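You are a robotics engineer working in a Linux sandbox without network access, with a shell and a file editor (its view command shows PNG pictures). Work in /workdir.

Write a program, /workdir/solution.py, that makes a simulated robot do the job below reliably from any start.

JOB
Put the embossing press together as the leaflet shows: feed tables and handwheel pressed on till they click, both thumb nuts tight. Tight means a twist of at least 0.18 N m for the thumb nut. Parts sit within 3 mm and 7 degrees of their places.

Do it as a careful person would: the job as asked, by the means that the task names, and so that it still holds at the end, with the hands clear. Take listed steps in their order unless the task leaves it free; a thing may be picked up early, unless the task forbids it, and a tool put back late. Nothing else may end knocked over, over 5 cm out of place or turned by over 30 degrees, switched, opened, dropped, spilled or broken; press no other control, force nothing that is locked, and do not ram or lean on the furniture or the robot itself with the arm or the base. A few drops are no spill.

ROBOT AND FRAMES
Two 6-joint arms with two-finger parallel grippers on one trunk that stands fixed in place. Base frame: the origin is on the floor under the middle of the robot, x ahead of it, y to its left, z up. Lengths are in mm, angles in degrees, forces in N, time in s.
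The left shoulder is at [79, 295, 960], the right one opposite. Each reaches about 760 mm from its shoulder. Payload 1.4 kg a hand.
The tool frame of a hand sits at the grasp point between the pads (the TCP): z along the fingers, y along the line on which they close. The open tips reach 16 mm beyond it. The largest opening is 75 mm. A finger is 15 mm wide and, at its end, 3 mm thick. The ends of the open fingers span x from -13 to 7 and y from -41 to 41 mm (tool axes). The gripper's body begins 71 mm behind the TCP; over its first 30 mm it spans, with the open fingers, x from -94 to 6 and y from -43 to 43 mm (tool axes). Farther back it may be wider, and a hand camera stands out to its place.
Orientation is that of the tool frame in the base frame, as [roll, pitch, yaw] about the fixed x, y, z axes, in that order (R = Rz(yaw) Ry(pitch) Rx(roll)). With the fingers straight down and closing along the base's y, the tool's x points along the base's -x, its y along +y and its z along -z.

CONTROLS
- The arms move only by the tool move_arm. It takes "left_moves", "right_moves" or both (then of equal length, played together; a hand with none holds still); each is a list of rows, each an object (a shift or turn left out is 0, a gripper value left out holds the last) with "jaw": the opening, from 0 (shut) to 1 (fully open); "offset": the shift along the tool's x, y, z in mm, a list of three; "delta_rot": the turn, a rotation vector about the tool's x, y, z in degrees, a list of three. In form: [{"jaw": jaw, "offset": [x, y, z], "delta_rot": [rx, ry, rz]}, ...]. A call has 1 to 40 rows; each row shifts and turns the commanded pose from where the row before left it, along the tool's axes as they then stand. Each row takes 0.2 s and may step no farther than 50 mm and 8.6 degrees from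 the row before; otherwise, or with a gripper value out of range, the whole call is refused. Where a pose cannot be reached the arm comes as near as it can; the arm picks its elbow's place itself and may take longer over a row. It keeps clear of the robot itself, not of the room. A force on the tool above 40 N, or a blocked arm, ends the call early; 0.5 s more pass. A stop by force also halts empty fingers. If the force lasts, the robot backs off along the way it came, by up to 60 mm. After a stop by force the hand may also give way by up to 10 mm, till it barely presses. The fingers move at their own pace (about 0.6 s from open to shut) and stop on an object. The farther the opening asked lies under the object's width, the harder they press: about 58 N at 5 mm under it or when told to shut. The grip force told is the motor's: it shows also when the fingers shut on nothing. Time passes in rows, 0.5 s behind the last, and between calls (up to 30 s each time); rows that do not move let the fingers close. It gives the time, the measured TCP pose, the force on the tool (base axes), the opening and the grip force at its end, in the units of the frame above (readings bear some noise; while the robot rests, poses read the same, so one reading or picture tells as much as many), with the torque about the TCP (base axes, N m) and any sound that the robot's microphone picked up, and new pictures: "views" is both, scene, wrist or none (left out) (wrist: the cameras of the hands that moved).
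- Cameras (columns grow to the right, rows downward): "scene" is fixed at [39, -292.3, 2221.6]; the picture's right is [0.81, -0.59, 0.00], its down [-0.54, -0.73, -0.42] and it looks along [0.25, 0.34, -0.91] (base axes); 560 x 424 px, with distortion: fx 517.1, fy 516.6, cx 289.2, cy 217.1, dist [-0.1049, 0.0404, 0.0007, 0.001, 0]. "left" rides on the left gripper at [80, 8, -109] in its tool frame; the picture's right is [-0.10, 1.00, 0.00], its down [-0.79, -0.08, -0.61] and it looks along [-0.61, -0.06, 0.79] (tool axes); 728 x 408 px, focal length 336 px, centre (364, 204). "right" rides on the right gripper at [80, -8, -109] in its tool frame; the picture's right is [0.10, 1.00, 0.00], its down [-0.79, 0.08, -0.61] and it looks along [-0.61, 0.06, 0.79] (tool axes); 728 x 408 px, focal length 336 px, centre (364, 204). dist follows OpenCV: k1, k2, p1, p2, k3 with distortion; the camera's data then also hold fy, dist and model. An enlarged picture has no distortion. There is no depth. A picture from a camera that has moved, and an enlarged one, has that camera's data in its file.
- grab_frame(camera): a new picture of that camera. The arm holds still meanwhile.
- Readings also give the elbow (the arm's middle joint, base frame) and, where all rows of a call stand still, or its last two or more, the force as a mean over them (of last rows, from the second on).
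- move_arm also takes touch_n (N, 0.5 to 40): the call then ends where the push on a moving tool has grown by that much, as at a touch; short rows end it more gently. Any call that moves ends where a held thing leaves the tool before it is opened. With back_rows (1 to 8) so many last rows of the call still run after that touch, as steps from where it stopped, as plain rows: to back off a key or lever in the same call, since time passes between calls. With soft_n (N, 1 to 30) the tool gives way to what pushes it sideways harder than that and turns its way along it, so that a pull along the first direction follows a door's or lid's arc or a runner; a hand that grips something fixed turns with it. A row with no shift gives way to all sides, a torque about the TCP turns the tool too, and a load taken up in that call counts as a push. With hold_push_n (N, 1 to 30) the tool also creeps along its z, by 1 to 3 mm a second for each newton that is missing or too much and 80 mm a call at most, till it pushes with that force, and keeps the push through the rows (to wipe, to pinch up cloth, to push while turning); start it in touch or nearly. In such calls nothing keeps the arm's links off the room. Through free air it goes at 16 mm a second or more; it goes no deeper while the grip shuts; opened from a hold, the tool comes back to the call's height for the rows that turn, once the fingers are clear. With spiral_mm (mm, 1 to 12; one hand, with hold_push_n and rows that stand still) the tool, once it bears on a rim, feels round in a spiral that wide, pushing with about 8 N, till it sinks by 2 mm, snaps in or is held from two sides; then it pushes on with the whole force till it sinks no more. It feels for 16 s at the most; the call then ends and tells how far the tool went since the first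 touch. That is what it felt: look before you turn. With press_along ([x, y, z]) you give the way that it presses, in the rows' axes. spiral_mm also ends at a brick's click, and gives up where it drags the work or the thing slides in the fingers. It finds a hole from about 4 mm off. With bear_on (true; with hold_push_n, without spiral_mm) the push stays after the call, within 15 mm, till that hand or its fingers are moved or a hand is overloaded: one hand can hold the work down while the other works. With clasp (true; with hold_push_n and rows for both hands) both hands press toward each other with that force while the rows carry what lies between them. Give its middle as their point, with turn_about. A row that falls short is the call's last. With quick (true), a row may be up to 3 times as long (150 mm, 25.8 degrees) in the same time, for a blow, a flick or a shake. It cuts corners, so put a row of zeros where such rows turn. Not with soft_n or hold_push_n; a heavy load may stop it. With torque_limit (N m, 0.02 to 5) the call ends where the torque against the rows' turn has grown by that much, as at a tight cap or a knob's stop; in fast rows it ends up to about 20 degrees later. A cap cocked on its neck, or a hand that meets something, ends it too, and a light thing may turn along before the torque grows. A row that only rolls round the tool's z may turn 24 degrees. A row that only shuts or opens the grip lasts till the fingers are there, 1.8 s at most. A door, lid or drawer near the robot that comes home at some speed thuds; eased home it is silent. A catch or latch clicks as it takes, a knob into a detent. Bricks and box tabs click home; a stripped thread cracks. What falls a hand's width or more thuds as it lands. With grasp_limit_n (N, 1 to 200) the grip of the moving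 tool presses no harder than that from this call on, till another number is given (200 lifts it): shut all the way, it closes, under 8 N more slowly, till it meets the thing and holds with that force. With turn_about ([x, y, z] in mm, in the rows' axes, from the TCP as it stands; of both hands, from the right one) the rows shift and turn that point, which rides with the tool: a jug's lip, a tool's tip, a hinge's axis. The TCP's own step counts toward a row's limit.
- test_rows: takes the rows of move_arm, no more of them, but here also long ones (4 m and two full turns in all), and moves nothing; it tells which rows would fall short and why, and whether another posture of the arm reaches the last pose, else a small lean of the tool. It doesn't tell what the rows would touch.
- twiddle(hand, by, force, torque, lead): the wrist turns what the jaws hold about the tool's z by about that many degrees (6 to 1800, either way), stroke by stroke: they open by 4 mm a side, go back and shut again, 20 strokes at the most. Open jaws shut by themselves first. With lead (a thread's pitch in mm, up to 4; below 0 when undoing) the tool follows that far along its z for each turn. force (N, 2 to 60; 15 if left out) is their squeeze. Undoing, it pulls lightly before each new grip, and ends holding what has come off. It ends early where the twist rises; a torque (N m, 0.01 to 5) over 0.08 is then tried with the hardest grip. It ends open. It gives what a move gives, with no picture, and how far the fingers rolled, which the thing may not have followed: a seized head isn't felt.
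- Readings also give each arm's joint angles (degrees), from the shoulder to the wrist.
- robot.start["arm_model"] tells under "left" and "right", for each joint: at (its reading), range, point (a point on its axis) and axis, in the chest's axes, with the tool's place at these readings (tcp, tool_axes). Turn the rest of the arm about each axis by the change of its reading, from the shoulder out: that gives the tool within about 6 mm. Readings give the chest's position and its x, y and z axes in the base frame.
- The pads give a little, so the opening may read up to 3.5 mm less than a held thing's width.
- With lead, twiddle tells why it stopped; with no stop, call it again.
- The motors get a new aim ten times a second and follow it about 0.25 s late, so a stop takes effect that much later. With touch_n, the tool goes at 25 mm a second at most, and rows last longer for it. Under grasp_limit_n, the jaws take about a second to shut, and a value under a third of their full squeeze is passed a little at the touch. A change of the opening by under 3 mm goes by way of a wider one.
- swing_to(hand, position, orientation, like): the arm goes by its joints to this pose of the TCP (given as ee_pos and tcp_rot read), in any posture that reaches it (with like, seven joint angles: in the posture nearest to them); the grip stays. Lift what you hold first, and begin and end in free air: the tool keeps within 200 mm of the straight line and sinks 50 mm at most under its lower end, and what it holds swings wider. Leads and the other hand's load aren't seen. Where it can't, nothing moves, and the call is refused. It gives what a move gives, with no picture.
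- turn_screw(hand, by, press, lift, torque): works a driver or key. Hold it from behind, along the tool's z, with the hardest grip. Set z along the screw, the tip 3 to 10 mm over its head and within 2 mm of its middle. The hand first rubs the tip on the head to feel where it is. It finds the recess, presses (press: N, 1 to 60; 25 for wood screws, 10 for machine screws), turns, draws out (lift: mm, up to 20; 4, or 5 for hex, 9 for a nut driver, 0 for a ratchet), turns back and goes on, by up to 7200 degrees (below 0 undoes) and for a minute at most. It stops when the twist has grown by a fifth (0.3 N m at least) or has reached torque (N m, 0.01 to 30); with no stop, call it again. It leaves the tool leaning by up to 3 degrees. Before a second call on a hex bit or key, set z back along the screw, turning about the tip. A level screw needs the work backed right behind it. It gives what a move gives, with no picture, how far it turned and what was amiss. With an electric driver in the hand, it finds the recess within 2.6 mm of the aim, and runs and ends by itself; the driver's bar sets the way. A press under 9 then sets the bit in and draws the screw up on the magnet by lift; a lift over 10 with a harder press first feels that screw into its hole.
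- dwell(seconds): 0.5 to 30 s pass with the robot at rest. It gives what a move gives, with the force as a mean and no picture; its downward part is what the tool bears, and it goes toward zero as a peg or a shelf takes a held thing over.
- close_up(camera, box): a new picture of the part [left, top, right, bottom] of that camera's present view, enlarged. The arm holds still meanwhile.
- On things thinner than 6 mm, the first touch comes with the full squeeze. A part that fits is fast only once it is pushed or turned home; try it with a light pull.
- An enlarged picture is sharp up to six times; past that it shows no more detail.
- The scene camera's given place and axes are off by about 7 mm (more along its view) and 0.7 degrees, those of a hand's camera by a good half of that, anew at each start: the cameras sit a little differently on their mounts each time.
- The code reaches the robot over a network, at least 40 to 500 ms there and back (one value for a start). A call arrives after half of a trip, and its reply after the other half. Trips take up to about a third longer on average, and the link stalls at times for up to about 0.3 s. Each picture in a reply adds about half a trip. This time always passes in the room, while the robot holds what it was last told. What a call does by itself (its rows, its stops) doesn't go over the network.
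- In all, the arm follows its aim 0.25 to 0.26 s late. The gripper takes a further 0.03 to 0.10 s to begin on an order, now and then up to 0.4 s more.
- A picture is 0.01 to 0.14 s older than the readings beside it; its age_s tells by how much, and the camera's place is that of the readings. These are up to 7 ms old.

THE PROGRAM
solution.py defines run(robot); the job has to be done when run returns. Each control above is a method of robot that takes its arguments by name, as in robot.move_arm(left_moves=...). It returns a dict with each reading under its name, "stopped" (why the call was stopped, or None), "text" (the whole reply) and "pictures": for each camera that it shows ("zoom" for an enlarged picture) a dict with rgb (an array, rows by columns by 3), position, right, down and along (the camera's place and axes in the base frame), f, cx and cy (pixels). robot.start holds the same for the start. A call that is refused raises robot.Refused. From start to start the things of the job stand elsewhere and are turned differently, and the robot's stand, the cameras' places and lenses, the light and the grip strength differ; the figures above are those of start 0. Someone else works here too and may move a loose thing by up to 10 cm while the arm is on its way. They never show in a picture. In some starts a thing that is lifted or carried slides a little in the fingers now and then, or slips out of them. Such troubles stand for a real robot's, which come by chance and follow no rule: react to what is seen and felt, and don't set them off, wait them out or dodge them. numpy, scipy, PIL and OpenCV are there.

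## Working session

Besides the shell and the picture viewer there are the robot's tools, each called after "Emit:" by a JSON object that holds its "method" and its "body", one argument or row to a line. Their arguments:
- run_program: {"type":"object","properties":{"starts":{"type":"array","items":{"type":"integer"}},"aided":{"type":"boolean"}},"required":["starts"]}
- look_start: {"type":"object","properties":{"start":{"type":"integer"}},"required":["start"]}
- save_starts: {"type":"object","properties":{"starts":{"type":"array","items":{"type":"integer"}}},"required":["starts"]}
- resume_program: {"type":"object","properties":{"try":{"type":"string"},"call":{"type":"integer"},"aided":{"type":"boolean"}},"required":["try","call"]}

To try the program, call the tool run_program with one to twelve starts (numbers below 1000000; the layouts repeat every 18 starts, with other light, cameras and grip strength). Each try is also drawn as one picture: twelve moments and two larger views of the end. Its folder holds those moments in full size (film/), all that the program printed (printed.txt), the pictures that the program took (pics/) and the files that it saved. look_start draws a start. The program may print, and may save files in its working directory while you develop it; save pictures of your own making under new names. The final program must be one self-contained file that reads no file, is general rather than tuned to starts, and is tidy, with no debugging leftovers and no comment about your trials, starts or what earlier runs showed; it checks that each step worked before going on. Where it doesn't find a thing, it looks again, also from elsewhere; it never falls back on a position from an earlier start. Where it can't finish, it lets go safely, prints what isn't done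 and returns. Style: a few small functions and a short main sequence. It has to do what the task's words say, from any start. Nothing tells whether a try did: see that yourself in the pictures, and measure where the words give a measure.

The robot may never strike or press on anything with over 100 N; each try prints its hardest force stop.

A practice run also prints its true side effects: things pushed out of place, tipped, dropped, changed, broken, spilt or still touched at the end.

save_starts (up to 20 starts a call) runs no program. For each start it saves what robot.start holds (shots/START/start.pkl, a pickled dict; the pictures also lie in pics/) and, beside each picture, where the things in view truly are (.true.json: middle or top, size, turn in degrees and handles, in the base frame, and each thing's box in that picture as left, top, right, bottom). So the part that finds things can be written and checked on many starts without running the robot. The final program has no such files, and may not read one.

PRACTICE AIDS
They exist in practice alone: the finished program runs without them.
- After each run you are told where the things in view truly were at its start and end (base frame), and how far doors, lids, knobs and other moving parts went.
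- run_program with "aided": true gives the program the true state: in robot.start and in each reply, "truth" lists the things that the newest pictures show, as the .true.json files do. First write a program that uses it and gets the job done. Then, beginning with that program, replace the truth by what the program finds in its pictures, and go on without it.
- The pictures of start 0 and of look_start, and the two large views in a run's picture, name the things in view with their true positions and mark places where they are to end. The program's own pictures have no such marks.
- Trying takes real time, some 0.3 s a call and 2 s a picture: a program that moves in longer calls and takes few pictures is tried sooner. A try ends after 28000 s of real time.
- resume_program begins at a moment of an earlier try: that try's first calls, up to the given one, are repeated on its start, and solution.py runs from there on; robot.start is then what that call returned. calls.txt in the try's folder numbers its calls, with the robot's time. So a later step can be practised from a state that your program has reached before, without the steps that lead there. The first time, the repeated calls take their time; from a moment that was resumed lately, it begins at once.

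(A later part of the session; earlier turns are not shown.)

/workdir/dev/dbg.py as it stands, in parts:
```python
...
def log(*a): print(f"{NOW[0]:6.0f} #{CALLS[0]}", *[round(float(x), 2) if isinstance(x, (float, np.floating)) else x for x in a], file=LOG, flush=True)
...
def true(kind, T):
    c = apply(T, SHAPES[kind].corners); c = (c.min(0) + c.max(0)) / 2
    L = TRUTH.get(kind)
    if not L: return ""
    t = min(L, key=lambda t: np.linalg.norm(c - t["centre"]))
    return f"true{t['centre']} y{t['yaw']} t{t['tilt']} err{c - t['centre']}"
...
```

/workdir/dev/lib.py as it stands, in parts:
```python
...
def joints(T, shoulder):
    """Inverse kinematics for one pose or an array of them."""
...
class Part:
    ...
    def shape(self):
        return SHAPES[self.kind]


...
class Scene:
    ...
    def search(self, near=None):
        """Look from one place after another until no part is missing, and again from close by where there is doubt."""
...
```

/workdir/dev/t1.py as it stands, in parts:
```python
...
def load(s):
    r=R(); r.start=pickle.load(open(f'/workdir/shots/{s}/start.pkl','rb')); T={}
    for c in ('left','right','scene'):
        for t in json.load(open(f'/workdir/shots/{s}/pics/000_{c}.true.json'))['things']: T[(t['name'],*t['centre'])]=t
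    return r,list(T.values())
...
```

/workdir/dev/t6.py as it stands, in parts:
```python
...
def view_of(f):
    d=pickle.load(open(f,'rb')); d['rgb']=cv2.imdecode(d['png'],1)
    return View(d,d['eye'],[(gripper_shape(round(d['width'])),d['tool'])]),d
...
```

View /workdir/dev/a.png

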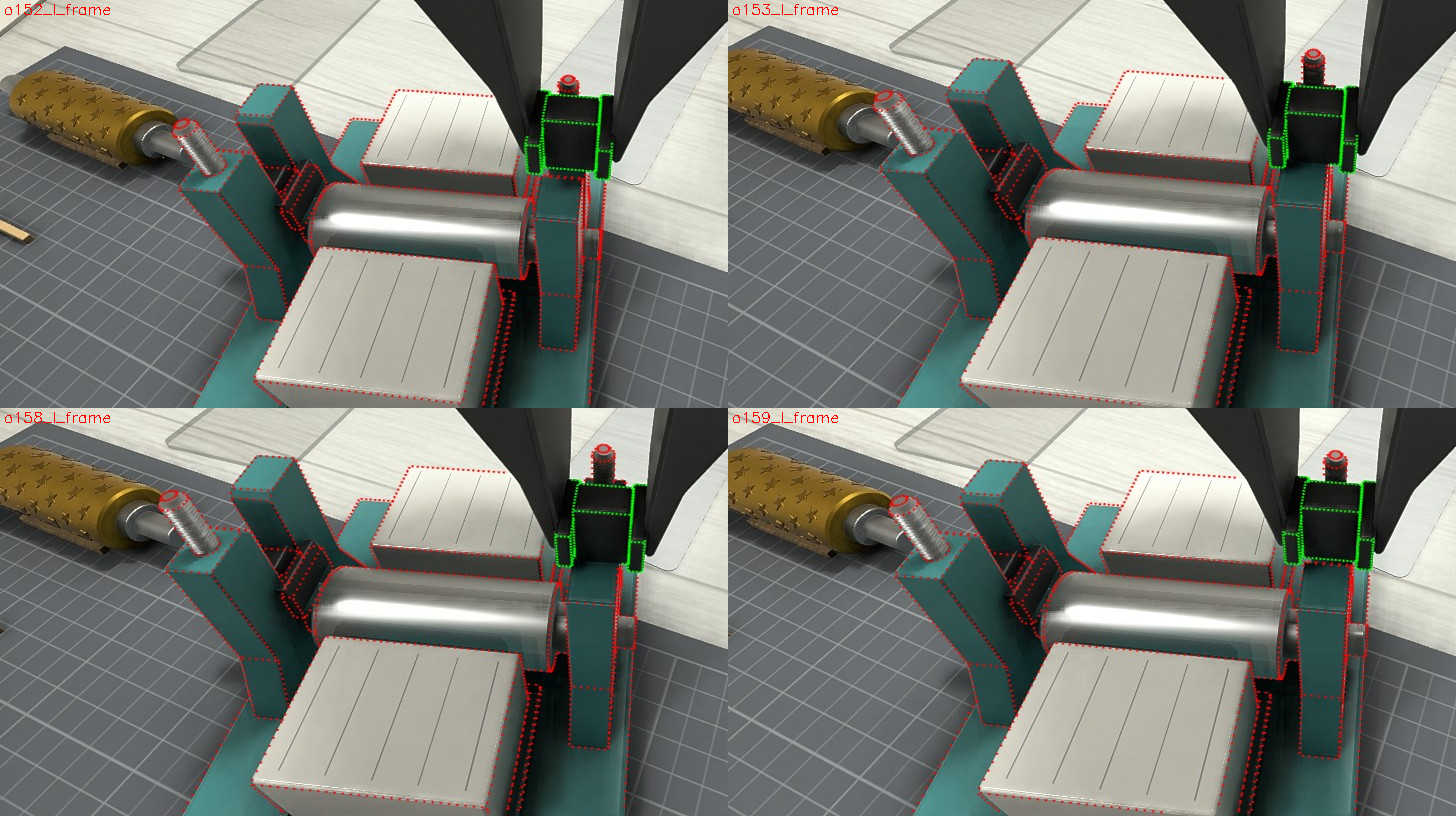

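```bash
cd /workdir; python3 - <<'P'
import json,glob
for s in range(18):
    out={}
    for f in glob.glob(f'shots/{s}/pics/*scene*.true.json'):
        d=json.load(open(f))
        L=d if isinstance(d,list) else d.get('things',d)
        for t in L:
            if any(k in t['name'] for k in('block','nut','bridge','frame','steel','brass','wheel','table')) and 'size' in t: out.setdefault(t['name'],[]).append(t['size'])
    print(s,{k[:7]:v for k,v in out.items() if k[:4] in('bear','thum','pres')})
P
for s in 0 4 5 6 8; do echo $s; grep -E "gauge block|sight block" runs/018_start$s/log.txt | cut -c1-190; done
```

```text
0 {'press f': [[124.0, 132.0, 97.0]], 'bearing': [[21.0, 20.0, 19.0], [21.0, 20.0, 19.0]], 'thumb n': [[28.0, 27.0, 16.0], [28.0, 27.0, 16.0]]}
1 {'press f': [[124.0, 132.0, 97.0]], 'bearing': [[21.0, 20.0, 19.0], [21.0, 20.0, 19.0]], 'thumb n': [[28.0, 27.0, 16.0], [28.0, 27.0, 16.0]]}
2 {'press f': [[124.0, 132.0, 97.0]], 'bearing': [[21.0, 20.0, 19.0], [21.0, 20.0, 19.0]], 'thumb n': [[28.0, 27.0, 16.0], [28.0, 27.0, 16.0]]}
3 {'press f': [[124.0, 132.0, 97.0]], 'bearing': [[21.0, 20.0, 19.0], [21.0, 20.0, 19.0]], 'thumb n': [[28.0, 27.0, 16.0], [28.0, 27.0, 16.0]]}
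4 {'press f': [[124.0, 132.0, 97.0]], 'bearing': [[21.0, 20.0, 19.0], [21.0, 20.0, 19.0]], 'thumb n': [[28.0, 27.0, 16.0], [28.0, 27.0, 16.0]]}
5 {'press f': [[124.0, 132.0, 97.0]], 'bearing': [[21.0, 20.0, 19.0], [21.0, 20.0, 19.0]], 'thumb n': [[28.0, 27.0, 16.0], [28.0, 27.0, 16.0]]}
6 {'press f': [[124.0, 132.0, 97.0]], 'bearing': [[21.0, 20.0, 19.0], [21.0, 20.0, 19.0]], 'thumb n': [[28.0, 27.0, 16.0], [28.0, 27.0, 16.0]]}
7 {'press f': [[124.0, 132.0, 97.0]], 'bearing': [[21.0, 20.0, 19.0], [21.0, 20.0, 19.0]], 'thumb n': [[28.0, 27.0, 16.0], [28.0, 27.0, 16.0]]}
8 {'press f': [[124.0, 132.0, 97.0]], 'bearing': [[21.0, 20.0, 19.0], [21.0, 20.0, 19.0]], 'thumb n': [[28.0, 27.0, 16.0], [28.0, 27.0, 16.0]]}
9 {'press f': [[124.0, 132.0, 97.0]], 'bearing': [[21.0, 20.0, 19.0], [21.0, 20.0, 19.0]], 'thumb n': [[28.0, 27.0, 16.0], [28.0, 27.0, 16.0]]}
10 {'press f': [[124.0, 132.0, 97.0]], 'bearing': [[21.0, 20.0, 19.0], [21.0, 20.0, 19.0]], 'thumb n': [[28.0, 27.0, 16.0], [28.0, 27.0, 16.0]]}
11 {'press f': [[124.0, 132.0, 97.0]], 'bearing': [[21.0, 20.0, 19.0], [21.0, 20.0, 19.0]], 'thumb n': [[28.0, 27.0, 16.0], [28.0, 27.0, 16.0]]}
12 {'press f': [[124.0, 132.0, 97.0]], 'bearing': [[21.0, 20.0, 19.0], [21.0, 20.0, 19.0]], 'thumb n': [[28.0, 27.0, 16.0], [28.0, 27.0, 16.0]]}
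13 {'press f': [[124.0, 132.0, 97.0]], 'bearing': [[21.0, 20.0, 19.0], [21.0, 20.0, 19.0]], 'thumb n': [[28.0, 27.0, 16.0], [28.0, 27.0, 16.0]]}
14 {'press f': [[124.0, 132.0, 97.0]], 'bearing': [[21.0, 20.0, 19.0], [21.0, 20.0, 19.0]], 'thumb n': [[28.0, 27.0, 16.0], [28.0, 27.0, 16.0]]}
15 {'press f': [[124.0, 132.0, 97.0]], 'bearing': [[21.0, 20.0, 19.0], [21.0, 20.0, 19.0]], 'thumb n': [[28.0, 27.0, 16.0], [28.0, 27.0, 16.0]]}
16 {'press f': [[124.0, 132.0, 97.0]], 'bearing': [[21.0, 20.0, 19.0], [21.0, 20.0, 19.0]], 'thumb n': [[28.0, 27.0, 16.0], [28.0, 27.0, 16.0]]}
17 {'press f': [[124.0, 132.0, 97.0]], 'bearing': [[21.0, 20.0, 19.0], [21.0, 20.0, 19.0]], 'thumb n': [[28.0, 27.0, 16.0], [28.0, 27.0, 16.0]]}
0
   452 #313   gauge block grip moved [-0.6  0.2  1.9  0.1  0.2 -0.3] in seat axes [ 2.1  2.3 55.5  0.4  0.1  1.3] relerr[ 0.4  0.2 -1.7] w 20.4
   455 #316   gauge block grip moved [-0.7  0.1  1.1  0.1  0.4 -0.2] in seat axes [-0.5  2.1 44.  -0.8 -0.1  0.2] relerr[ 0.4  1.2 -3.4] w 20.4
   459 #319   gauge block grip moved [-0.4  0.2  0.6 -0.2  0.1  0.2] in seat axes [-0.5 -0.1 43.7 -0.3  0.5  0.1] relerr[ 0.1  2.2 -3.7] w 20.4
   468 #325   sight block 0.5 90 merit 0.32 in seat axes [-0.3 -0.2  0.  -0.  -0.5  0.2] relerr[-0.2  0.1 -1.4] o135_s_block
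   490 #339   gauge block grip moved [-0.4  0.2  0.8 -0.3  0.8 -0.3] in seat axes [-1.1 -2.3 55.9 -0.6  0.2  0.1] relerr[ 0.   1.  -2.4] w 20.3
   495 #343   gauge block grip moved [ 0.1  0.1 -0.3  0.   0.3  0.3] in seat axes [-0.5 -0.2 43.2 -0.5  0.2 -0.2] relerr[ 0.2  1.2 -2.2] w 20.3
   504 #349   sight block 0.74 143 merit 0.67 in seat axes [ 0.3  0.1 -0.5 -0.3  0.  -0. ] relerr[ 0.7  0.5 -1.9] o141_s_block
4
   423 #243   gauge block grip moved [ 0.6 -0.6  0.3 -0.5 -1.   1.2] in seat axes [ 0.2  0.4 55.2  1.   0.4 -1.1] relerr[ 1.4 -0.2 -2.3] w 20.2
   427 #246   gauge block grip moved [ 0.5 -0.  -1.1 -0.1  0.7  0.3] in seat axes [ 0.4 -0.3 44.9 -1.1  0.2 -0.3] relerr[ 0.8  0.1 -1.5] w 20.2
   437 #252   sight block 0.74 148 merit 0.49 in seat axes [-0.1 -0.   0.4  0.1  0.4 -1.6] relerr[ 0.1 -0.6 -1. ] o089_s_block
   464 #266   gauge block grip moved [-0.7 -0.1  0.7 -0.4  1.6 -1.1] in seat axes [-0.3 -1.3 55.3 -1.4  0.1  0.9] relerr[ 0.7 -0.8 -2. ] w 20.5
   468 #269   gauge block grip moved [ 0.4 -0.1 -0.5 -0.4  0.1 -0.5] in seat axes [ 1.  -0.3 43.1 -0.   0.2  0.5] relerr[ 0.9 -0.6 -2.2] w 20.5
   472 #272   gauge block grip moved [-0.1  0.2  0.1 -0.5  0.3 -0.1] in seat axes [-0.   0.2 45.6 -0.2  0.6 -0. ] relerr[ 0.8 -0.2 -1.7] w 20.5
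   482 #278   sight block 0.87 77 merit 0.75 in seat axes [-0.1  0.4 -0.5 -0.1 -0.   0.1] relerr[ 0.6 -0.1 -1.9] o096_s_block
5
   429 #262   gauge block grip moved [ 0.4  0.1  1.6  0.1  0.1 -0.2] in seat axes [-0.   1.3 53.9 -0.1  0.8  0.4] relerr[ 0.2  0.2 -2.3] w 20.3
   435 #266   gauge block grip moved [-0.3 -0.1  0.5 -0.   1.2 -0.1] in seat axes [-0.9  0.  44.3  1.2 -0.2  0.3] relerr[ 0.3 -0.  -2.9] w 20.3
   444 #272   sight block 0.93 156 merit 0.82 in seat axes [-0.4 -0.4 -0.9 -0.1  0.2 -0. ] relerr[-0.4  0.5 -2. ] o105_s_block
   498 #299   gauge block grip moved [ 0.2  0.   0.9 -0.2 -1.9  0.2] in seat axes [ 3.7 -3.8 53.6 -1.5 -0.2  0.2] relerr[-0.1 -0.2 -2.7] w 20.3
   505 #303   gauge block grip moved [-0.   0.   0.  -0.2  0.1  0.1] in seat axes [ 0.1 -1.8 44.7 -0.3 -0.2  0.1] relerr[-0.2 -0.7 -3.6] w 20.3
   510 #307   gauge block grip moved [-0.1 -0.   0.3  0.  -0.  -0. ] in seat axes [ 0.   0.7 42.7  0.1 -0.  -0.2] relerr[ 0.1 -0.1 -3.6] w 20.3
   520 #313   sight block 0.88 150 merit 0.68 in seat axes [-0.6 -0.5 -1.7 -0.   0.3 -0.1] relerr[ 0.2 -0.3 -3.1] o115_s_block
6
   262 #178   gauge block grip moved [-0.1 -0.   1.3 -0.1 -0.4  0.3] in seat axes [ 1.  -1.2 53.   0.4  0.  -0.3] relerr[-0.   0.4 -2.4] w 20.5
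   266 #181   gauge block grip moved [-0.8 -0.2  1.1 -0.2  0.   0.2] in seat axes [ 0.3  0.7 41.9  0.   0.2 -0.2] relerr[-0.1  1.7 -3.6] w 20.5
   275 #187   sight block 0.85 120 merit 0.73 in seat axes [-0.7 -0.1 -0.4 -0.  -0.2 -0.1] relerr[-0.4  0.2 -2. ] o065_s_block
   351 #230   gauge block grip moved [ 0.1 -0.1 -0.8 -0.4 -0.7 -0.5] in seat axes [ 1.9  4.6 52.7 -1.5 -0.3  0.5] relerr[-0.5  0.  -1.4] w 20.4
   356 #234   gauge block grip moved [-0.   0.2 -0.1 -0.1 -0.2  0.1] in seat axes [ 0.7  0.3 47.7  0.  -0.3 -0.1] relerr[ 0.6  0.7 -1.4] w 20.4
   365 #240   sight block 0.8 159 merit 0.61 in seat axes [-0.2  0.7  2.   0.3 -0.9 -0.3] relerr[0.5 1.7 0.9] o086_s_block
8
   403 #235   gauge block grip moved [-0.7  0.   1.2 -0.  -0.1  0.2] in seat axes [ 4.1  2.7 55.7  0.7 -0.3 -0.2] relerr[ 0.8  1.1 -2.7] w 20.5
   409 #239   gauge block grip moved [-0.2  0.   0.3 -0.1 -0.6 -0.1] in seat axes [-0.1  0.4 42.5  0.5  0.   0.1] relerr[ 1.   1.5 -3. ] w 20.5
   420 #245   sight block 0.84 105 merit 0.65 in seat axes [-0.6 -0.2 -0.5 -0.1 -0.2 -0.4] relerr[ 1.2  0.3 -2. ] o092_s_block
   499 #279   gauge block grip moved [-1.9 -0.1  1.3 -0.1  0.8  0.4] in seat axes [-0.6 -2.8 49.  -1.1 -0.  -0.4] relerr[ 1.7  1.4 -3.3] w 20.2
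   502 #281   gauge block grip moved [-0.5  0.2  0.6  0.1 -1.  -0.1] in seat axes [ 0.6  0.6 43.4  1.1 -0.1  0.1] relerr[ 1.6  2.  -2.9] w 20.2
   513 #287   sight block 0.79 128 merit 0.68 in seat axes [ 0.6  0.8 -0.2 -0.4  1.   0.3] relerr[ 0.8  0.2 -1.6] o100_s_block
```

```bash
cd /workdir; python3 - <<'P'
import pickle,glob
for s in (0,1,4,5,6,8):
    print('start',s)
    for f in sorted(glob.glob(f'runs/018_start{s}/o*_s_*.pkl')):
        k=f.split('_')[-1][:-4]
        if k=='nut': continue
        d=pickle.load(open(f,'rb')); t=d['truth']
        print('  ',f.split('/')[-1],{n:[(x['centre'][2],x['tilt']) for x in t[n]] for n in ('frame','table','steel','block','brass','bridge') if n in t})
P
sed -n '225,256p' runs/018_start1/log.txt | cut -c1-200
```

```text
start 0
   o115_s_table.pkl {'frame': [(814.0, 0)], 'table': [(796.0, 0), (781.0, 0)], 'steel': [(780.0, 90)], 'block': [(769.0, 0), (775.0, 0)], 'brass': [(780.0, 90)], 'bridge': [(778.0, 0)]}
   o120_s_table.pkl {'frame': [(814.0, 0)], 'table': [(796.0, 0), (796.0, 0)], 'steel': [(780.0, 90)], 'block': [(769.0, 0), (775.0, 0)], 'brass': [(780.0, 90)], 'bridge': [(778.0, 0)]}
   o128_s_steel.pkl {'frame': [(814.0, 0)], 'table': [(796.0, 0), (796.0, 0)], 'steel': [(798.0, 90)], 'block': [(769.0, 0), (775.0, 0)], 'brass': [(780.0, 90)], 'bridge': [(778.0, 0)]}
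   o135_s_block.pkl {'frame': [(814.0, 0)], 'table': [(796.0, 0), (796.0, 0)], 'steel': [(798.0, 90)], 'block': [(812.0, 0), (775.0, 0)], 'brass': [(780.0, 90)], 'bridge': [(778.0, 0)]}
   o141_s_block.pkl {'frame': [(814.0, 0)], 'table': [(796.0, 0), (796.0, 0)], 'steel': [(798.0, 90)], 'block': [(812.0, 0), (812.0, 0)], 'brass': [(780.0, 90)], 'bridge': [(778.0, 0)]}
   o147_s_brass.pkl {'frame': [(814.0, 0)], 'table': [(796.0, 0), (796.0, 0)], 'steel': [(798.0, 90)], 'block': [(812.0, 1), (812.0, 1)], 'brass': [(828.0, 92)], 'bridge': [(778.0, 0)]}
   o154_s_brass.pkl {'frame': [(814.0, 0)], 'table': [(796.0, 0), (796.0, 0)], 'steel': [(798.0, 90)], 'block': [(812.0, 1), (812.0, 1)], 'brass': [(827.0, 90)], 'bridge': [(778.0, 0)]}
   o160_s_bridge.pkl {'frame': [(814.0, 0)], 'table': [(796.0, 0), (796.0, 0)], 'steel': [(798.0, 90)], 'block': [(812.0, 1), (812.0, 1)], 'brass': [(827.0, 90)], 'bridge': [(843.0, 0)]}
   o256_s_wheel.pkl {'frame': [(814.0, 0)], 'table': [(796.0, 0), (796.0, 0)], 'steel': [(798.0, 90)], 'block': [(812.0, 2), (812.0, 1)], 'brass': [(826.0, 90)], 'bridge': [(843.0, 0)]}
start 1
   o131_s_table.pkl {'frame': [(814.0, 0)], 'table': [(781.0, 0), (796.0, 0)], 'steel': [(780.0, 90)], 'block': [(775.0, 0), (769.0, 0)], 'brass': [(780.0, 90)], 'bridge': [(778.0, 0)]}
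   o137_s_table.pkl {'frame': [(814.0, 0)], 'table': [(796.0, 0), (796.0, 0)], 'steel': [(780.0, 90)], 'block': [(775.0, 0), (769.0, 0)], 'brass': [(780.0, 90)], 'bridge': [(778.0, 0)]}
   o143_s_steel.pkl {'frame': [(814.0, 0)], 'table': [(796.0, 0), (796.0, 0)], 'steel': [(798.0, 90)], 'block': [(775.0, 0), (769.0, 0)], 'brass': [(780.0, 90)], 'bridge': [(778.0, 0)]}
   o149_s_block.pkl {'frame': [(814.0, 0)], 'table': [(796.0, 0), (796.0, 0)], 'steel': [(798.0, 90)], 'block': [(814.0, 8), (769.0, 0)], 'brass': [(780.0, 90)], 'bridge': [(778.0, 0)]}
start 4
   o071_s_table.pkl {'frame': [(814.0, 0)], 'table': [(781.0, 0), (796.0, 0)], 'steel': [(780.0, 90)], 'block': [(769.0, 0), (769.0, 0)], 'brass': [(780.0, 90)], 'bridge': [(778.0, 0)]}
   o076_s_table.pkl {'frame': [(814.0, 0)], 'table': [(796.0, 0), (796.0, 0)], 'steel': [(780.0, 90)], 'block': [(769.0, 0), (769.0, 0)], 'brass': [(780.0, 90)], 'bridge': [(778.0, 0)]}
   o083_s_steel.pkl {'frame': [(814.0, 0)], 'table': [(796.0, 0), (796.0, 0)], 'steel': [(798.0, 90)], 'block': [(769.0, 0), (769.0, 0)], 'brass': [(780.0, 90)], 'bridge': [(778.0, 0)]}
   o089_s_block.pkl {'frame': [(814.0, 0)], 'table': [(796.0, 0), (796.0, 0)], 'steel': [(798.0, 90)], 'block': [(812.0, 0), (769.0, 0)], 'brass': [(780.0, 90)], 'bridge': [(778.0, 0)]}
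   o096_s_block.pkl {'frame': [(814.0, 0)], 'table': [(796.0, 0), (796.0, 0)], 'steel': [(798.0, 90)], 'block': [(812.0, 2), (812.0, 2)], 'brass': [(780.0, 90)], 'bridge': [(778.0, 0)]}
   o103_s_brass.pkl {'frame': [(814.0, 0)], 'table': [(796.0, 0), (796.0, 0)], 'steel': [(798.0, 90)], 'block': [(812.0, 2), (812.0, 2)], 'brass': [(827.0, 90)], 'bridge': [(778.0, 0)]}
   o108_s_bridge.pkl {'frame': [(814.0, 0)], 'table': [(796.0, 0), (796.0, 0)], 'steel': [(798.0, 90)], 'block': [(812.0, 2), (812.0, 2)], 'brass': [(827.0, 90)], 'bridge': [(843.0, 0)]}
   o301_s_wheel.pkl {'frame': [(814.0, 0)], 'table': [(796.0, 0), (796.0, 0)], 'steel': [(798.0, 90)], 'block': [(812.0, 1), (812.0, 1)], 'brass': [(827.0, 90)], 'bridge': [(843.0, 0)]}
start 5
   o086_s_table.pkl {'frame': [(814.0, 0)], 'table': [(796.0, 0), (780.0, 9)], 'steel': [(780.0, 90)], 'block': [(769.0, 0), (775.0, 0)], 'brass': [(780.0, 90)], 'bridge': [(778.0, 0)]}
   o093_s_table.pkl {'frame': [(814.0, 0)], 'table': [(796.0, 0), (796.0, 0)], 'steel': [(780.0, 90)], 'block': [(769.0, 0), (775.0, 0)], 'brass': [(780.0, 90)], 'bridge': [(778.0, 0)]}
   o099_s_steel.pkl {'frame': [(814.0, 0)], 'table': [(796.0, 0), (796.0, 0)], 'steel': [(798.0, 90)], 'block': [(769.0, 0), (775.0, 0)], 'brass': [(780.0, 90)], 'bridge': [(778.0, 0)]}
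   o105_s_block.pkl {'frame': [(814.0, 0)], 'table': [(796.0, 0), (796.0, 0)], 'steel': [(798.0, 90)], 'block': [(769.0, 0), (812.0, 0)], 'brass': [(780.0, 90)], 'bridge': [(778.0, 0)]}
   o115_s_block.pkl {'frame': [(814.0, 0)], 'table': [(796.0, 0), (796.0, 0)], 'steel': [(798.0, 90)], 'block': [(812.0, 0), (812.0, 0)], 'brass': [(780.0, 90)], 'bridge': [(778.0, 0)]}
   o121_s_brass.pkl {'frame': [(814.0, 0)], 'table': [(796.0, 0), (796.0, 0)], 'steel': [(798.0, 90)], 'block': [(812.0, 1), (812.0, 1)], 'brass': [(828.0, 92)], 'bridge': [(778.0, 0)]}
   o144_s_bridge.pkl {'frame': [(814.0, 0)], 'table': [(796.0, 0), (796.0, 0)], 'steel': [(798.0, 90)], 'block': [(812.0, 1), (812.0, 1)], 'brass': [(827.0, 90)], 'bridge': [(843.0, 0)]}
   o221_s_wheel.pkl {'frame': [(814.0, 0)], 'table': [(796.0, 0), (796.0, 0)], 'steel': [(798.0, 90)], 'block': [(812.0, 2), (812.0, 1)], 'brass': [(827.0, 90)], 'bridge': [(843.0, 0)]}
start 6
   o047_s_table.pkl {'frame': [(814.0, 0)], 'table': [(796.0, 0), (780.0, 13)], 'steel': [(780.0, 90)], 'block': [(775.0, 0), (769.0, 0)], 'brass': [(780.0, 90)], 'bridge': [(778.0, 0)]}
   o052_s_table.pkl {'frame': [(814.0, 0)], 'table': [(796.0, 0), (796.0, 0)], 'steel': [(780.0, 90)], 'block': [(775.0, 0), (769.0, 0)], 'brass': [(780.0, 90)], 'bridge': [(778.0, 0)]}
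   o059_s_steel.pkl {'frame': [(814.0, 0)], 'table': [(796.0, 0), (796.0, 0)], 'steel': [(798.0, 90)], 'block': [(775.0, 0), (769.0, 0)], 'brass': [(780.0, 90)], 'bridge': [(778.0, 0)]}
   o065_s_block.pkl {'frame': [(814.0, 0)], 'table': [(796.0, 0), (796.0, 0)], 'steel': [(798.0, 90)], 'block': [(775.0, 0), (812.0, 0)], 'brass': [(780.0, 90)], 'bridge': [(778.0, 0)]}
   o086_s_block.pkl {'frame': [(814.0, 0)], 'table': [(796.0, 0), (796.0, 0)], 'steel': [(798.0, 90)], 'block': [(812.0, 0), (812.0, 0)], 'brass': [(780.0, 90)], 'bridge': [(778.0, 0)]}
   o092_s_brass.pkl {'frame': [(814.0, 0)], 'table': [(796.0, 0), (796.0, 0)], 'steel': [(798.0, 90)], 'block': [(812.0, 0), (812.0, 1)], 'brass': [(827.0, 90)], 'bridge': [(778.0, 0)]}
   o097_s_bridge.pkl {'frame': [(814.0, 0)], 'table': [(796.0, 0), (796.0, 0)], 'steel': [(798.0, 90)], 'block': [(812.0, 0), (812.0, 1)], 'brass': [(827.0, 90)], 'bridge': [(843.0, 0)]}
   o188_s_wheel.pkl {'frame': [(814.0, 0)], 'table': [(796.0, 0), (796.0, 0)], 'steel': [(798.0, 90)], 'block': [(812.0, 0), (812.0, 1)], 'brass': [(827.0, 90)], 'bridge': [(843.0, 0)]}
start 8
   o074_s_table.pkl {'frame': [(814.0, 0)], 'table': [(781.0, 0), (796.0, 0)], 'steel': [(780.0, 90)], 'block': [(769.0, 0), (770.0, 30)], 'brass': [(780.0, 90)], 'bridge': [(770.0, 0)]}
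   o079_s_table.pkl {'frame': [(814.0, 0)], 'table': [(796.0, 0), (796.0, 0)], 'steel': [(780.0, 90)], 'block': [(769.0, 0), (770.0, 30)], 'brass': [(780.0, 90)], 'bridge': [(770.0, 0)]}
   o086_s_steel.pkl {'frame': [(814.0, 0)], 'table': [(796.0, 0), (796.0, 0)], 'steel': [(798.0, 90)], 'block': [(769.0, 0), (770.0, 30)], 'brass': [(780.0, 90)], 'bridge': [(770.0, 0)]}
   o092_s_block.pkl {'frame': [(814.0, 0)], 'table': [(796.0, 0), (796.0, 0)], 'steel': [(798.0, 90)], 'block': [(812.0, 0), (770.0, 30)], 'brass': [(780.0, 90)], 'bridge': [(770.0, 0)]}
   o100_s_block.pkl {'frame': [(814.0, 0)], 'table': [(796.0, 0), (796.0, 0)], 'steel': [(798.0, 90)], 'block': [(812.0, 0), (812.0, 0)], 'brass': [(780.0, 90)], 'bridge': [(770.0, 0)]}
   o106_s_brass.pkl {'frame': [(814.0, 0)], 'table': [(796.0, 0), (796.0, 0)], 'steel': [(798.0, 90)], 'block': [(812.0, 1), (812.0, 0)], 'brass': [(827.0, 90)], 'bridge': [(770.0, 0)]}
   o112_s_bridge.pkl {'frame': [(814.0, 0)], 'table': [(796.0, 0), (796.0, 0)], 'steel': [(798.0, 90)], 'block': [(812.0, 1), (812.0, 1)], 'brass': [(827.0, 90)], 'bridge': [(843.0, 0)]}
   o183_s_wheel.pkl {'frame': [(814.0, 0)], 'table': [(796.0, 0), (796.0, 0)], 'steel': [(798.0, 90)], 'block': [(812.0, 1), (812.0, 0)], 'brass': [(827.0, 90)], 'bridge': [(843.0, 0)]}
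   404 #252     height -1.88
   414 #258    !! heard: snap
   414 #258     land left [ 1.5 -0.2  1.1 -0.1 -0.2  0.1]
   419 #262 locate frame 5 0.49 877 moved [-0.5  0.6 -1.5  0.   0.4 -0. ] true[463.0, 47.0, 814.0] y106.0 t0 err[-9.7 -8.8  4. ] o130_l_frame 0.2s
   419 #262   sight table 0.84 166 merit 0.75 in seat axes [ 0.1 -0.1 -0.5  0.2  0.1 -0.1] relerr[-0.1 -0.5 -3. ] o131_s_table
   419 #262 SEATED table
   419 #262 PICK table left cost 5.6 w40 tilt-10 skew0 from [284.2 260.3 781.    2.9   0.6] to [417.3  28.6 797.2 -75.3   0.5] SEAT
   432 #267     land left [ 1.8 -0.2  1.5 -0.2 -0.4 -0.2]
   432 #268 locate table 18 0.75 199 moved [-1.9 -2.5 -1.4  0.7  0.7 -0.2] true[290.0, 262.0, 781.0] y4.0 t0 err[-7.7 -4.2 -1.4] o132_l_table 0.2s
   435 #269     land left [-0.3 -0.9  0.9  0.2  0.  -0.3]
   436 #270    held width 39.3 grip [-1.1  0.  -1.8  0.   0.   0. ] q [-10.5   7.1 145.1  17.   -3.4  -9.1]
   449 #276     land left [ 1.7  0.5  2.1  0.  -0.2 -0. ]
   449 #277 locate frame 18 0.66 706 moved [-0.7 -2.2  0.4 -0.4 -0.5  0. ] true[463.0, 47.0, 814.0] y106.0 t0 err[-10.5 -11.    4.4] o133_l_frame 0.3s
   449 #277   gauge table grip moved [ 0.5  0.1  0.3 -0.1 -1.  -0.2] in seat axes [ 1.9  0.1 14.8  0.5  0.4  0.3] relerr[-0.4 -0.  -2.7] w 39.3
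   455 #280     land left [-1.2  0.1  1.1 -0.1  0.2 -0.1]
   455 #281 locate frame 5 0.63 683 moved [-0.1 -0.2  0.2 -0.2 -0.1 -0. ] true[463.0, 47.0, 814.0] y106.0 t0 err[-10.7 -11.1   4.6] o134_l_frame 0.2s
   455 #281   gauge table grip moved [-0.1  0.   0.1 -0.2 -0.1 -0.1] in seat axes [-0.5 -1.4  5.5 -0.4 -0.   0.2] relerr[-0.9  1.1 -2.9] w 39.3
   461 #284     land left [ 0.2  0.4  0.8  0.  -0.1 -0.1]
   461 #285 locate frame 5 0.64 674 moved [-0.5 -0.3 -0.5 -0.   0.1 -0.1] true[463.0, 47.0, 814.0] y106.0 t0 err[-11.1 -11.5   4.1] o135_l_frame 0.2s
   461 #285   gauge table grip moved [-0.  -0.   0.1 -0.1 -0.   0. ] in seat axes [-0.2 -0.1  6.6 -0.1  0.1  0.1] relerr[-0.3  0.1 -3. ] w 39.3
   463 #286     height -0.12
   472 #291     land left [-0.2  0.7 -2.  -0.1  0.1 -0. ]
   475 #293    !! heard: snap
   478 #296 locate frame 5 0.58 1076 moved [1.1 0.9 0.5 0.2 0.1 0.1] true[463.0, 47.0, 814.0] y106.0 t0 err[-10.  -10.5   4.7] o136_l_frame 0.2s
   478 #296   sight table 0.87 143 merit 0.66 in seat axes [ 0.5 -0.2  0.6 -0.5 -0.1 -0.6] relerr[ 0.3 -0.  -1.9] o137_s_table
   478 #296 SEATED table
   478 #296 plan_carry [453.1  36.5 770.6 104.7   0.6] None 0.1s
   478 #296 plan_carry [453.1  36.5 770.6 104.7   0.6] None 0.1s
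   478 #296 PICK steel left cost 2.9 w28 tilt-10 skew0 from [390.  236.7 779.9 -91.6   0.8] to [452.8  36.4 800.8 104.7   0.6] SEAT
   494 #301     land left [-0.4  0.4  1.7 -0.  -0.3 -0.1]
   494 #302 locate steel 18 0.6 244 moved [ 0.3 -3.3 -0.1 -0.  -0.4  0.1] true[401.0, 232.0, 780.0] y180.0 t90 err[-10.7  -6.6  -0.2] o138_l_steel 0.2s
   496 #303     land left [ 0.5 -0.6  0.5 -0.1 -0.2  0.1]
```

```bash
cd /workdir/runs/018_start1; python3 - <<'P'
import cv2,numpy as np,pickle
a=cv2.imread('film/09_619s.png'); print(a.shape)
def raw(n):
    d=pickle.load(open(n,'rb')); return cv2.imdecode(d['png'],1)[::-1,::-1,::-1]
b=raw('o149_s_block.pkl'); c=raw('o153_l_frame.pkl')
c1=cv2.resize(c[20:220,480:680],(600,600),interpolation=cv2.INTER_CUBIC)
c2=cv2.resize(c[90:290,200:400],(600,600),interpolation=cv2.INTER_CUBIC)
g=lambda x:(255*(x/255.)**0.55).astype(np.uint8)
top=np.hstack([cv2.resize(a,(int(a.shape[1]*600/a.shape[0]),600)),g(c1)])
bot=np.hstack([g(cv2.resize(b,(1070,600))),g(c2)])
w=max(top.shape[1],bot.shape[1]); pad=lambda x:np.pad(x,((0,0),(0,w-x.shape[1]),(0,0)))
cv2.imwrite('/workdir/dev/a.png',np.vstack([pad(top),pad(bot)]))
P
```

```text
(400, 640, 3)
```

View /workdir/dev/a.png

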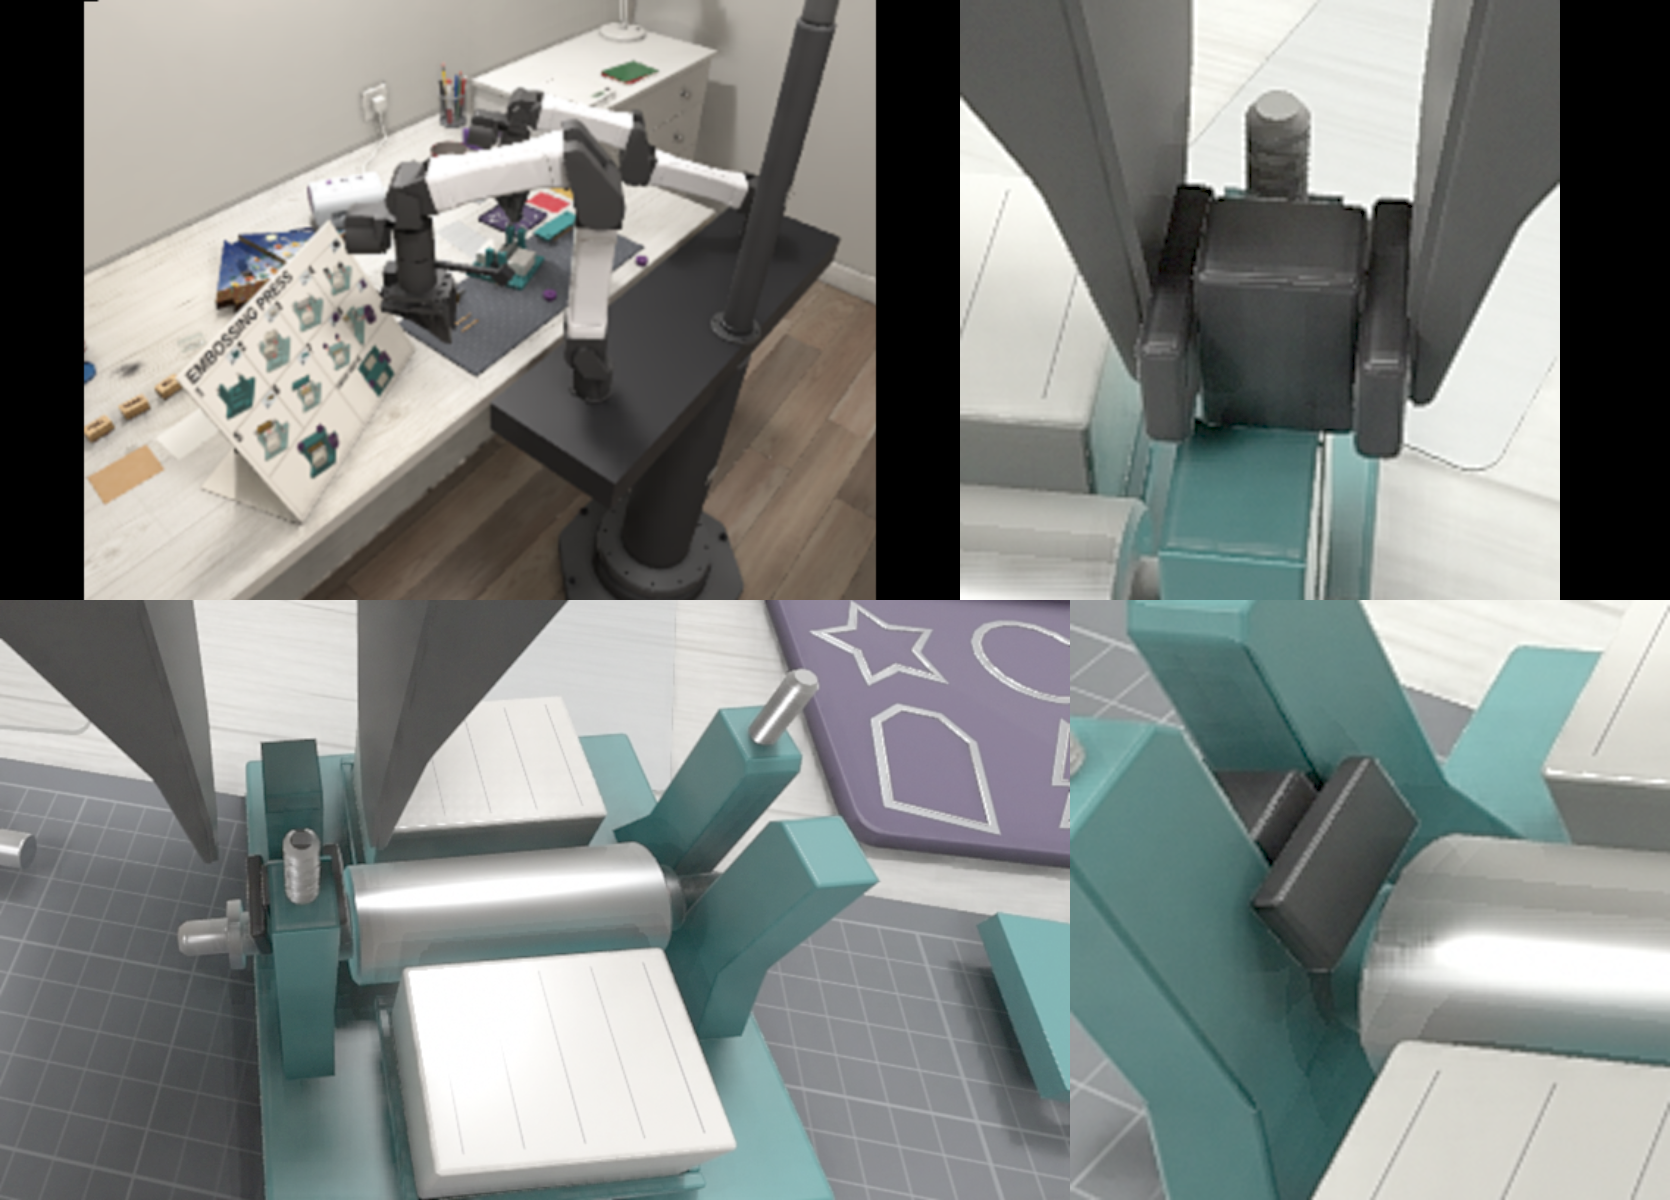

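```bash
cd /workdir; cat src/[0-9]*.py > dev/lib.py; cd dev; python3 - <<'P'
from t6 import *
import json
for n in (152,153,157,158,159):
    v,d=view_of(glob.glob(f'/workdir/runs/018_start1/o{n}_*.pkl')[0])
    print(n,joints(d['tool'],np.array([60,-300,960.])),d['tool'][:3,3], d['truth']['block'][1]['centre'],d['truth']['block'][1]['tilt'],d['truth']['block'][1]['yaw'],d['truth']['frame'][0]['centre'],d['truth']['frame'][0]['tilt'],d['truth']['frame'][0]['yaw'])
P
grep -n "learn" /workdir/runs/018_start1/log.txt | tail -2; sed -n '345,420p' /workdir/runs/018_start1/log.txt | grep -E "gauge|land|stopped|PICK|height" | cut -c1-170
```

```text
152 [34.87 59.75 37.86 72.97  2.86 19.91] [464.41 -10.14 875.25] [470.0, -6.0, 864.0] 1 -74.0 [463.0, 47.0, 814.0] 0 106.0
153 [35.19 65.49 29.73 75.96  4.02 20.27] [471.4   -5.57 862.18] [474.0, -4.0, 855.0] 1 -74.0 [463.0, 47.0, 814.0] 0 106.0
157 [35.13 59.7  37.02 73.11  3.79 19.99] [466.78  -8.94 879.31] [474.0, -5.0, 867.0] 1 -74.0 [463.0, 47.0, 814.0] 0 106.0
158 [35.22 63.17 32.95 74.83  3.74 20.86] [468.12  -6.07 867.82] [473.0, -4.0, 854.0] 1 -75.0 [463.0, 47.0, 814.0] 0 106.0
159 [35.39 63.94 30.72 75.79  4.09 20.68] [470.19  -4.22 870.99] [474.0, -2.0, 856.0] 0 -74.0 [463.0, 47.0, 814.0] 0 106.0
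17:    36 #21    learn right [-1.6  0.7  0.6  4.7  0.   1.7] board [386.9  46.9 765.8  -1.    0. ] frame [492.4  59.  766.3  86.2   1.7]
20:    41 #24    learn right [-1.7  0.6  0.6  4.8 -0.1  1.6] board [386.2  46.5 765.8  -1.    0. ] frame [491.6  58.2 766.2  86.1   1.7]
   726 #424     land right [ 1.2 -0.8  0.6 -0.1 -0.5  0.1]
   730 #426     land right [ 0.3  1.8  0.2  0.3 -0.2  0.1]
   742 #432     land right [ 0.4  0.4  0.8  0.2 -0.1  0.2]
   742 #433   gauge block grip moved [ 1.   0.1  0.3 -0.1 -0.3  0. ] in seat axes [ 1.5  5.2 52.   0.1 -0.5  0.2] relerr[-0.3 -0.6 -2.2] w 20.3
   749 #436     land right [ 0.4  2.1  1.2  0.2 -0.2 -0.1]
   749 #437   gauge block grip moved [ 0.1  0.  -0.1 -0.2  0.2  0.2] in seat axes [-1.9  1.8 43.   0.4  0.1  0. ] relerr[ 0.3 -1.  -2.3] w 20.3
   754 #440     land right [ -2.7  -0.8 -11.9  -0.6   1.2   0. ]
   754 #441   gauge block grip moved [ 0.1 -0.  -0.2 -0.2 -0.1 -0.2] in seat axes [-0.3 -2.  58.5 -1.9 -0.6  0.2] relerr[ 0.2 -0.4 -2.9] w 20.3
   760 #444     land right [-0.9  0.2  6.9  0.3 -0.1 -0. ]
   760 #445   gauge block grip moved [-0.7  0.4  1.2 -0.1 -0.2 -0.4] in seat axes [-0.9 -0.7 36.9 -0.5  0.   0.4] relerr[ 0.2 -1.8 -3.7] w 20.3
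   762 #446     height 47.72
   762 #446     height 47.72
   764 #448    !! stopped stopped in row 3 (right hand): the force on the tool passed its limit at 40 N (the readings are from after the stop); the commanded pose is now 
   764 #448     land right [-7.6 -6.7 18.1 -1.1  1.6  0.4]
   764 #448 TROUBLE the right arm stopped: stopped in row 3 (right hand): the force on the tool passed its limit at 40 N (the readings are from after the stop); the comma
   777 #454     land right [ 1.3  1.4  6.9  0.6 -0.1  0.2]
   791 #462 PICK block right cost 2.8 w21 tilt-10 skew0 from [308.  147.9 775.  -15.3   0. ] to [468.3  -7.3 813.3 -74.9   0.8] SEAT
   801 #466     land right [-0.6  1.3  0.3  0.3 -0.  -0.2]
   807 #469     land right [-0.3  1.   1.9  0.3  0.2  0.1]
   819 #475     land right [ 0.5  0.4  1.   0.3 -0.1 -0.2]
   819 #476   gauge block grip moved [ 1.2 -0.   1.   0.2 -0.8 -1.3] in seat axes [-1.4  4.4 52.2 -0.6  0.4  1.6] relerr[ 0.3 -0.4 -3. ] w 20.4
   822 #477     land right [ 0.3  0.2  0.9 -0.  -0.5 -0. ]
   822 #478   gauge block grip moved [-0.   0.1  0.1  0.   0.3 -0.3] in seat axes [-1.6  3.8 41.9  0.8 -0.1  0.3] relerr[ 0.3 -0.  -3.3] w 20.4
   829 #481     land right [ 0.1  1.8  1.   0.4  0.  -0. ]
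   829 #482   gauge block grip moved [-0.2  0.   0.3 -0.3  0.1  0.1] in seat axes [-1.9 -0.1 45.3 -0.5 -0.2 -0.1] relerr[ 0.8 -2.4 -2.2] w 20.4
   831 #483    !! stopped stopped in row 5 (right hand): the force on the tool passed its limit at 40 N (the readings are from after the stop); the commanded pose is now 
   831 #483     land right [-12.6  -8.7  -7.7  -2.3   3.6   0.4]
   831 #483 TROUBLE the right arm stopped: stopped in row 5 (right hand): the force on the tool passed its limit at 40 N (the readings are from after the stop); the comma
   833 #484    !! stopped stopped in row 4 (right hand): the force on the tool passed its limit at 40 N (the readings are from after the stop); the commanded pose is now 
   833 #484 TROUBLE the right arm stopped: stopped in row 4 (right hand): the force on the tool passed its limit at 40 N (the readings are from after the stop); the comma
   836 #486    !! stopped stopped in row 3 (right hand): the force on the tool passed its limit at 40 N (the readings are from after the stop); the commanded pose is now 
   839 #488    !! stopped stopped in row 2 (right hand): the force on the tool passed its limit at 40 N (the readings are from after the stop); the commanded pose is now 
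```

```bash
cd /workdir/dev; python3 - <<'P'
from t6 import *
for s in (0,1,4,5,6,8):
    L=open(f'/workdir/runs/018_start{s}/log.txt').read().splitlines()
    side=None;out=[];cur=None
    for l in L:
        if ' PICK ' in l:
            w=l.split(); cur=[w[3],w[4][0],[],[],0]; out.append(cur); side=w[4]
        m=re.search(r'locate \w+ .* (o\d+_l_\w+)',l)
        if m and cur:
            d=pickle.load(open(f'/workdir/runs/018_start{s}/{m.group(1)}.pkl','rb'))
            q=joints(d['tool'],np.array([60,300 if side=='left' else -300,960.]))
            if d['tool'][2,3]<900: cur[2].append(q[2])
        if ' land ' in l and cur:
            v=np.array(l.split('[')[1].strip(']').split(),float); cur[3].append(np.linalg.norm(v[:3]))
    print(s,' | '.join(f"{c[0]} {c[1]} {c[2][0]:.0f}>{min(c[2][1:] or [0]):.0f} m{max(c[3]):.1f}" for c in out if c[2]))
P
cd ..; grep -hE "sight (steel|brass|bridge|table)" runs/018_*/log.txt | cut -c12-170 | sort -k2,2 -s | sed 's/^[0-9]* *//' | sort -s -k2,2
```

```text
0 table l 144>49 m3.3 | table l 114>90 m2.6 | frame l 54>0 m2.4 | steel l 103>92 m2.0 | block r 100>41 m2.3 | block r 49>70 m1.8 | brass l 77>91 m2.5 | brass l 89>91 m3.1 | bridge r 56>45 m6.7 | nut r 73>52 m1.9 | nut r 58>0 m1.6 | nut r 74>18 m1.9 | wheel r 71>0 m1.5 | wheel r 104>90 m1.6
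sight brass 0.75 215 merit 0.64 in seat axes [-1.1  0.4  2.8  0.5  1.8 -0. ] relerr[-0.4  0.4 -0.3] o147_s_brass
sight brass 0.76 213 merit 0.62 in seat axes [-1.9 -0.1  1.2  0.3  0.4  0.2] relerr[-0.2 -0.3 -0.8] o154_s_brass
sight brass 0.84 212 merit 0.75 in seat axes [-1.6  0.6  0.9  0.3  0.2  0. ] relerr[-1. -0. -1.] o103_s_brass
sight brass 0.84 191 merit 0.74 in seat axes [ 0.8 -0.5  2.7 -0.3 -2.2 -0. ] relerr[ 1.1  0.  -0. ] o121_s_brass
sight brass 0.88 176 merit 0.75 in seat axes [-2.   0.4  1.2  0.2  0.6  0.1] relerr[-1.3  0.8 -0.8] o092_s_brass
sight brass 0.8 192 merit 0.72 in seat axes [-1.8  0.5  1.1  0.3  0.2 -0. ] relerr[-0.4 -0.8 -0.4] o106_s_brass
sight bridge 0.84 199 merit 0.69 in seat axes [-0.6 -1.6  0.6  0.5  0.3  0.1] relerr[ 0.6 -0.9 -0.6] o160_s_bridge
sight bridge 0.78 217 merit 0.52 in seat axes [ 0.  -1.2  1.3  0.3 -0.2  0.1] relerr[ 0.1 -1.9 -0.4] o108_s_bridge
sight bridge 0.74 206 merit 0.53 in seat axes [ 0.   0.7 -1.  -0.2 -0.4  0.1] relerr[ 0.3  1.4 -2.4] o144_s_bridge
sight bridge 0.77 226 merit 0.61 in seat axes [ 0.2 -0.6  2.1  0.6  1.6  0.2] relerr[-0.3 -0.   0.7] o097_s_bridge
sight bridge 0.77 209 merit 0.6 in seat axes [ 0.7 -1.3  1.2  0.4 -0.3 -0.3] relerr[ 1.2 -0.9  0.3] o112_s_bridge
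sight steel 0.82 190 merit 0.68 in seat axes [-1.3  0.3  2.2  0.2  0.5 -0.1] relerr[-1.5 -0.5  0.3] o128_s_steel
sight steel 0.81 151 merit 0.66 in seat axes [ 2.   0.   2.1  0.1 -0.7  0. ] relerr[ 1.  -1.2  0.3] o143_s_steel
sight steel 0.82 191 merit 0.63 in seat axes [-1.3 -0.2  1.9  0.2  0.5  0.2] relerr[-1.6 -1.6 -0. ] o083_s_steel
sight steel 0.78 242 merit 0.6 in seat axes [ 0.5  0.3  1.8  0.1 -0.9  0. ] relerr[1.3 1.5 0.1] o099_s_steel
sight steel 0.86 177 merit 0.71 in seat axes [-1.6  0.5  1.5  0.1  0.5 -0.1] relerr[-1.8  0.7 -0.6] o059_s_steel
sight steel 0.8 175 merit 0.67 in seat axes [-1.1 -0.2  1.5  0.1  0.5  0. ] relerr[-1.4  0.2 -0.1] o086_s_steel
sight table 0.72 167 merit 0.43 in seat axes [-0.1  0.3 -0.2  0.6  0.2  0.4] relerr[ 0.7  0.4 -2.8] o115_s_table
sight table 0.87 132 merit 0.64 in seat axes [-1.   0.1  0.8  0.2 -0.2  0.1] relerr[-0.4  0.5 -1.6] o120_s_table
sight table 0.84 166 merit 0.75 in seat axes [ 0.1 -0.1 -0.5  0.2  0.1 -0.1] relerr[-0.1 -0.5 -3. ] o131_s_table
sight table 0.87 143 merit 0.66 in seat axes [ 0.5 -0.2  0.6 -0.5 -0.1 -0.6] relerr[ 0.3 -0.  -1.9] o137_s_table
sight table 0.91 168 merit 0.82 in seat axes [-0.   0.4 -0.5  0.7  0.4  0.1] relerr[ 0.2 -0.1 -3.2] o071_s_table
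sight table 0.93 168 merit 0.82 in seat axes [-0.  -0.4 -1.1 -0.4 -0.1  0.1] relerr[ 0.3 -0.4 -3.9] o076_s_table
sight table 0.86 168 merit 0.8 in seat axes [ 0.  -0.2 -0.1 -0.5 -0.1 -0.1] relerr[ 0.5 -0.2 -2.5] o086_s_table
sight table 0.86 166 merit 0.79 in seat axes [ 0.2 -0.4 -0.  -1.2 -0.1 -0.2] relerr[ 1.2  0.2 -2.8] o093_s_table
sight table 0.84 167 merit 0.66 in seat axes [-0.1  0.3 -0.4  0.4 -0.1  0.2] relerr[-0.7  1.2 -3.2] o047_s_table
sight table 0.94 169 merit 0.87 in seat axes [-0.  -0.4 -0.7 -0.7 -0.  -0.1] relerr[ 0.6 -0.6 -3.1] o052_s_table
sight table 0.84 166 merit 0.72 in seat axes [-0.1  0.4 -0.7  0.3  0.1 -0.4] relerr[ 1.4  0.5 -3.3] o074_s_table
sight table 0.9 167 merit 0.8 in seat axes [ 0.1 -0.3 -0.6 -0.5 -0.1 -0.1] relerr[ 0.7 -0.2 -3. ] o079_s_tableTraceback (most recent call last):
  File "<stdin>", line 14, in <module>
IndexError: list index out of range
```

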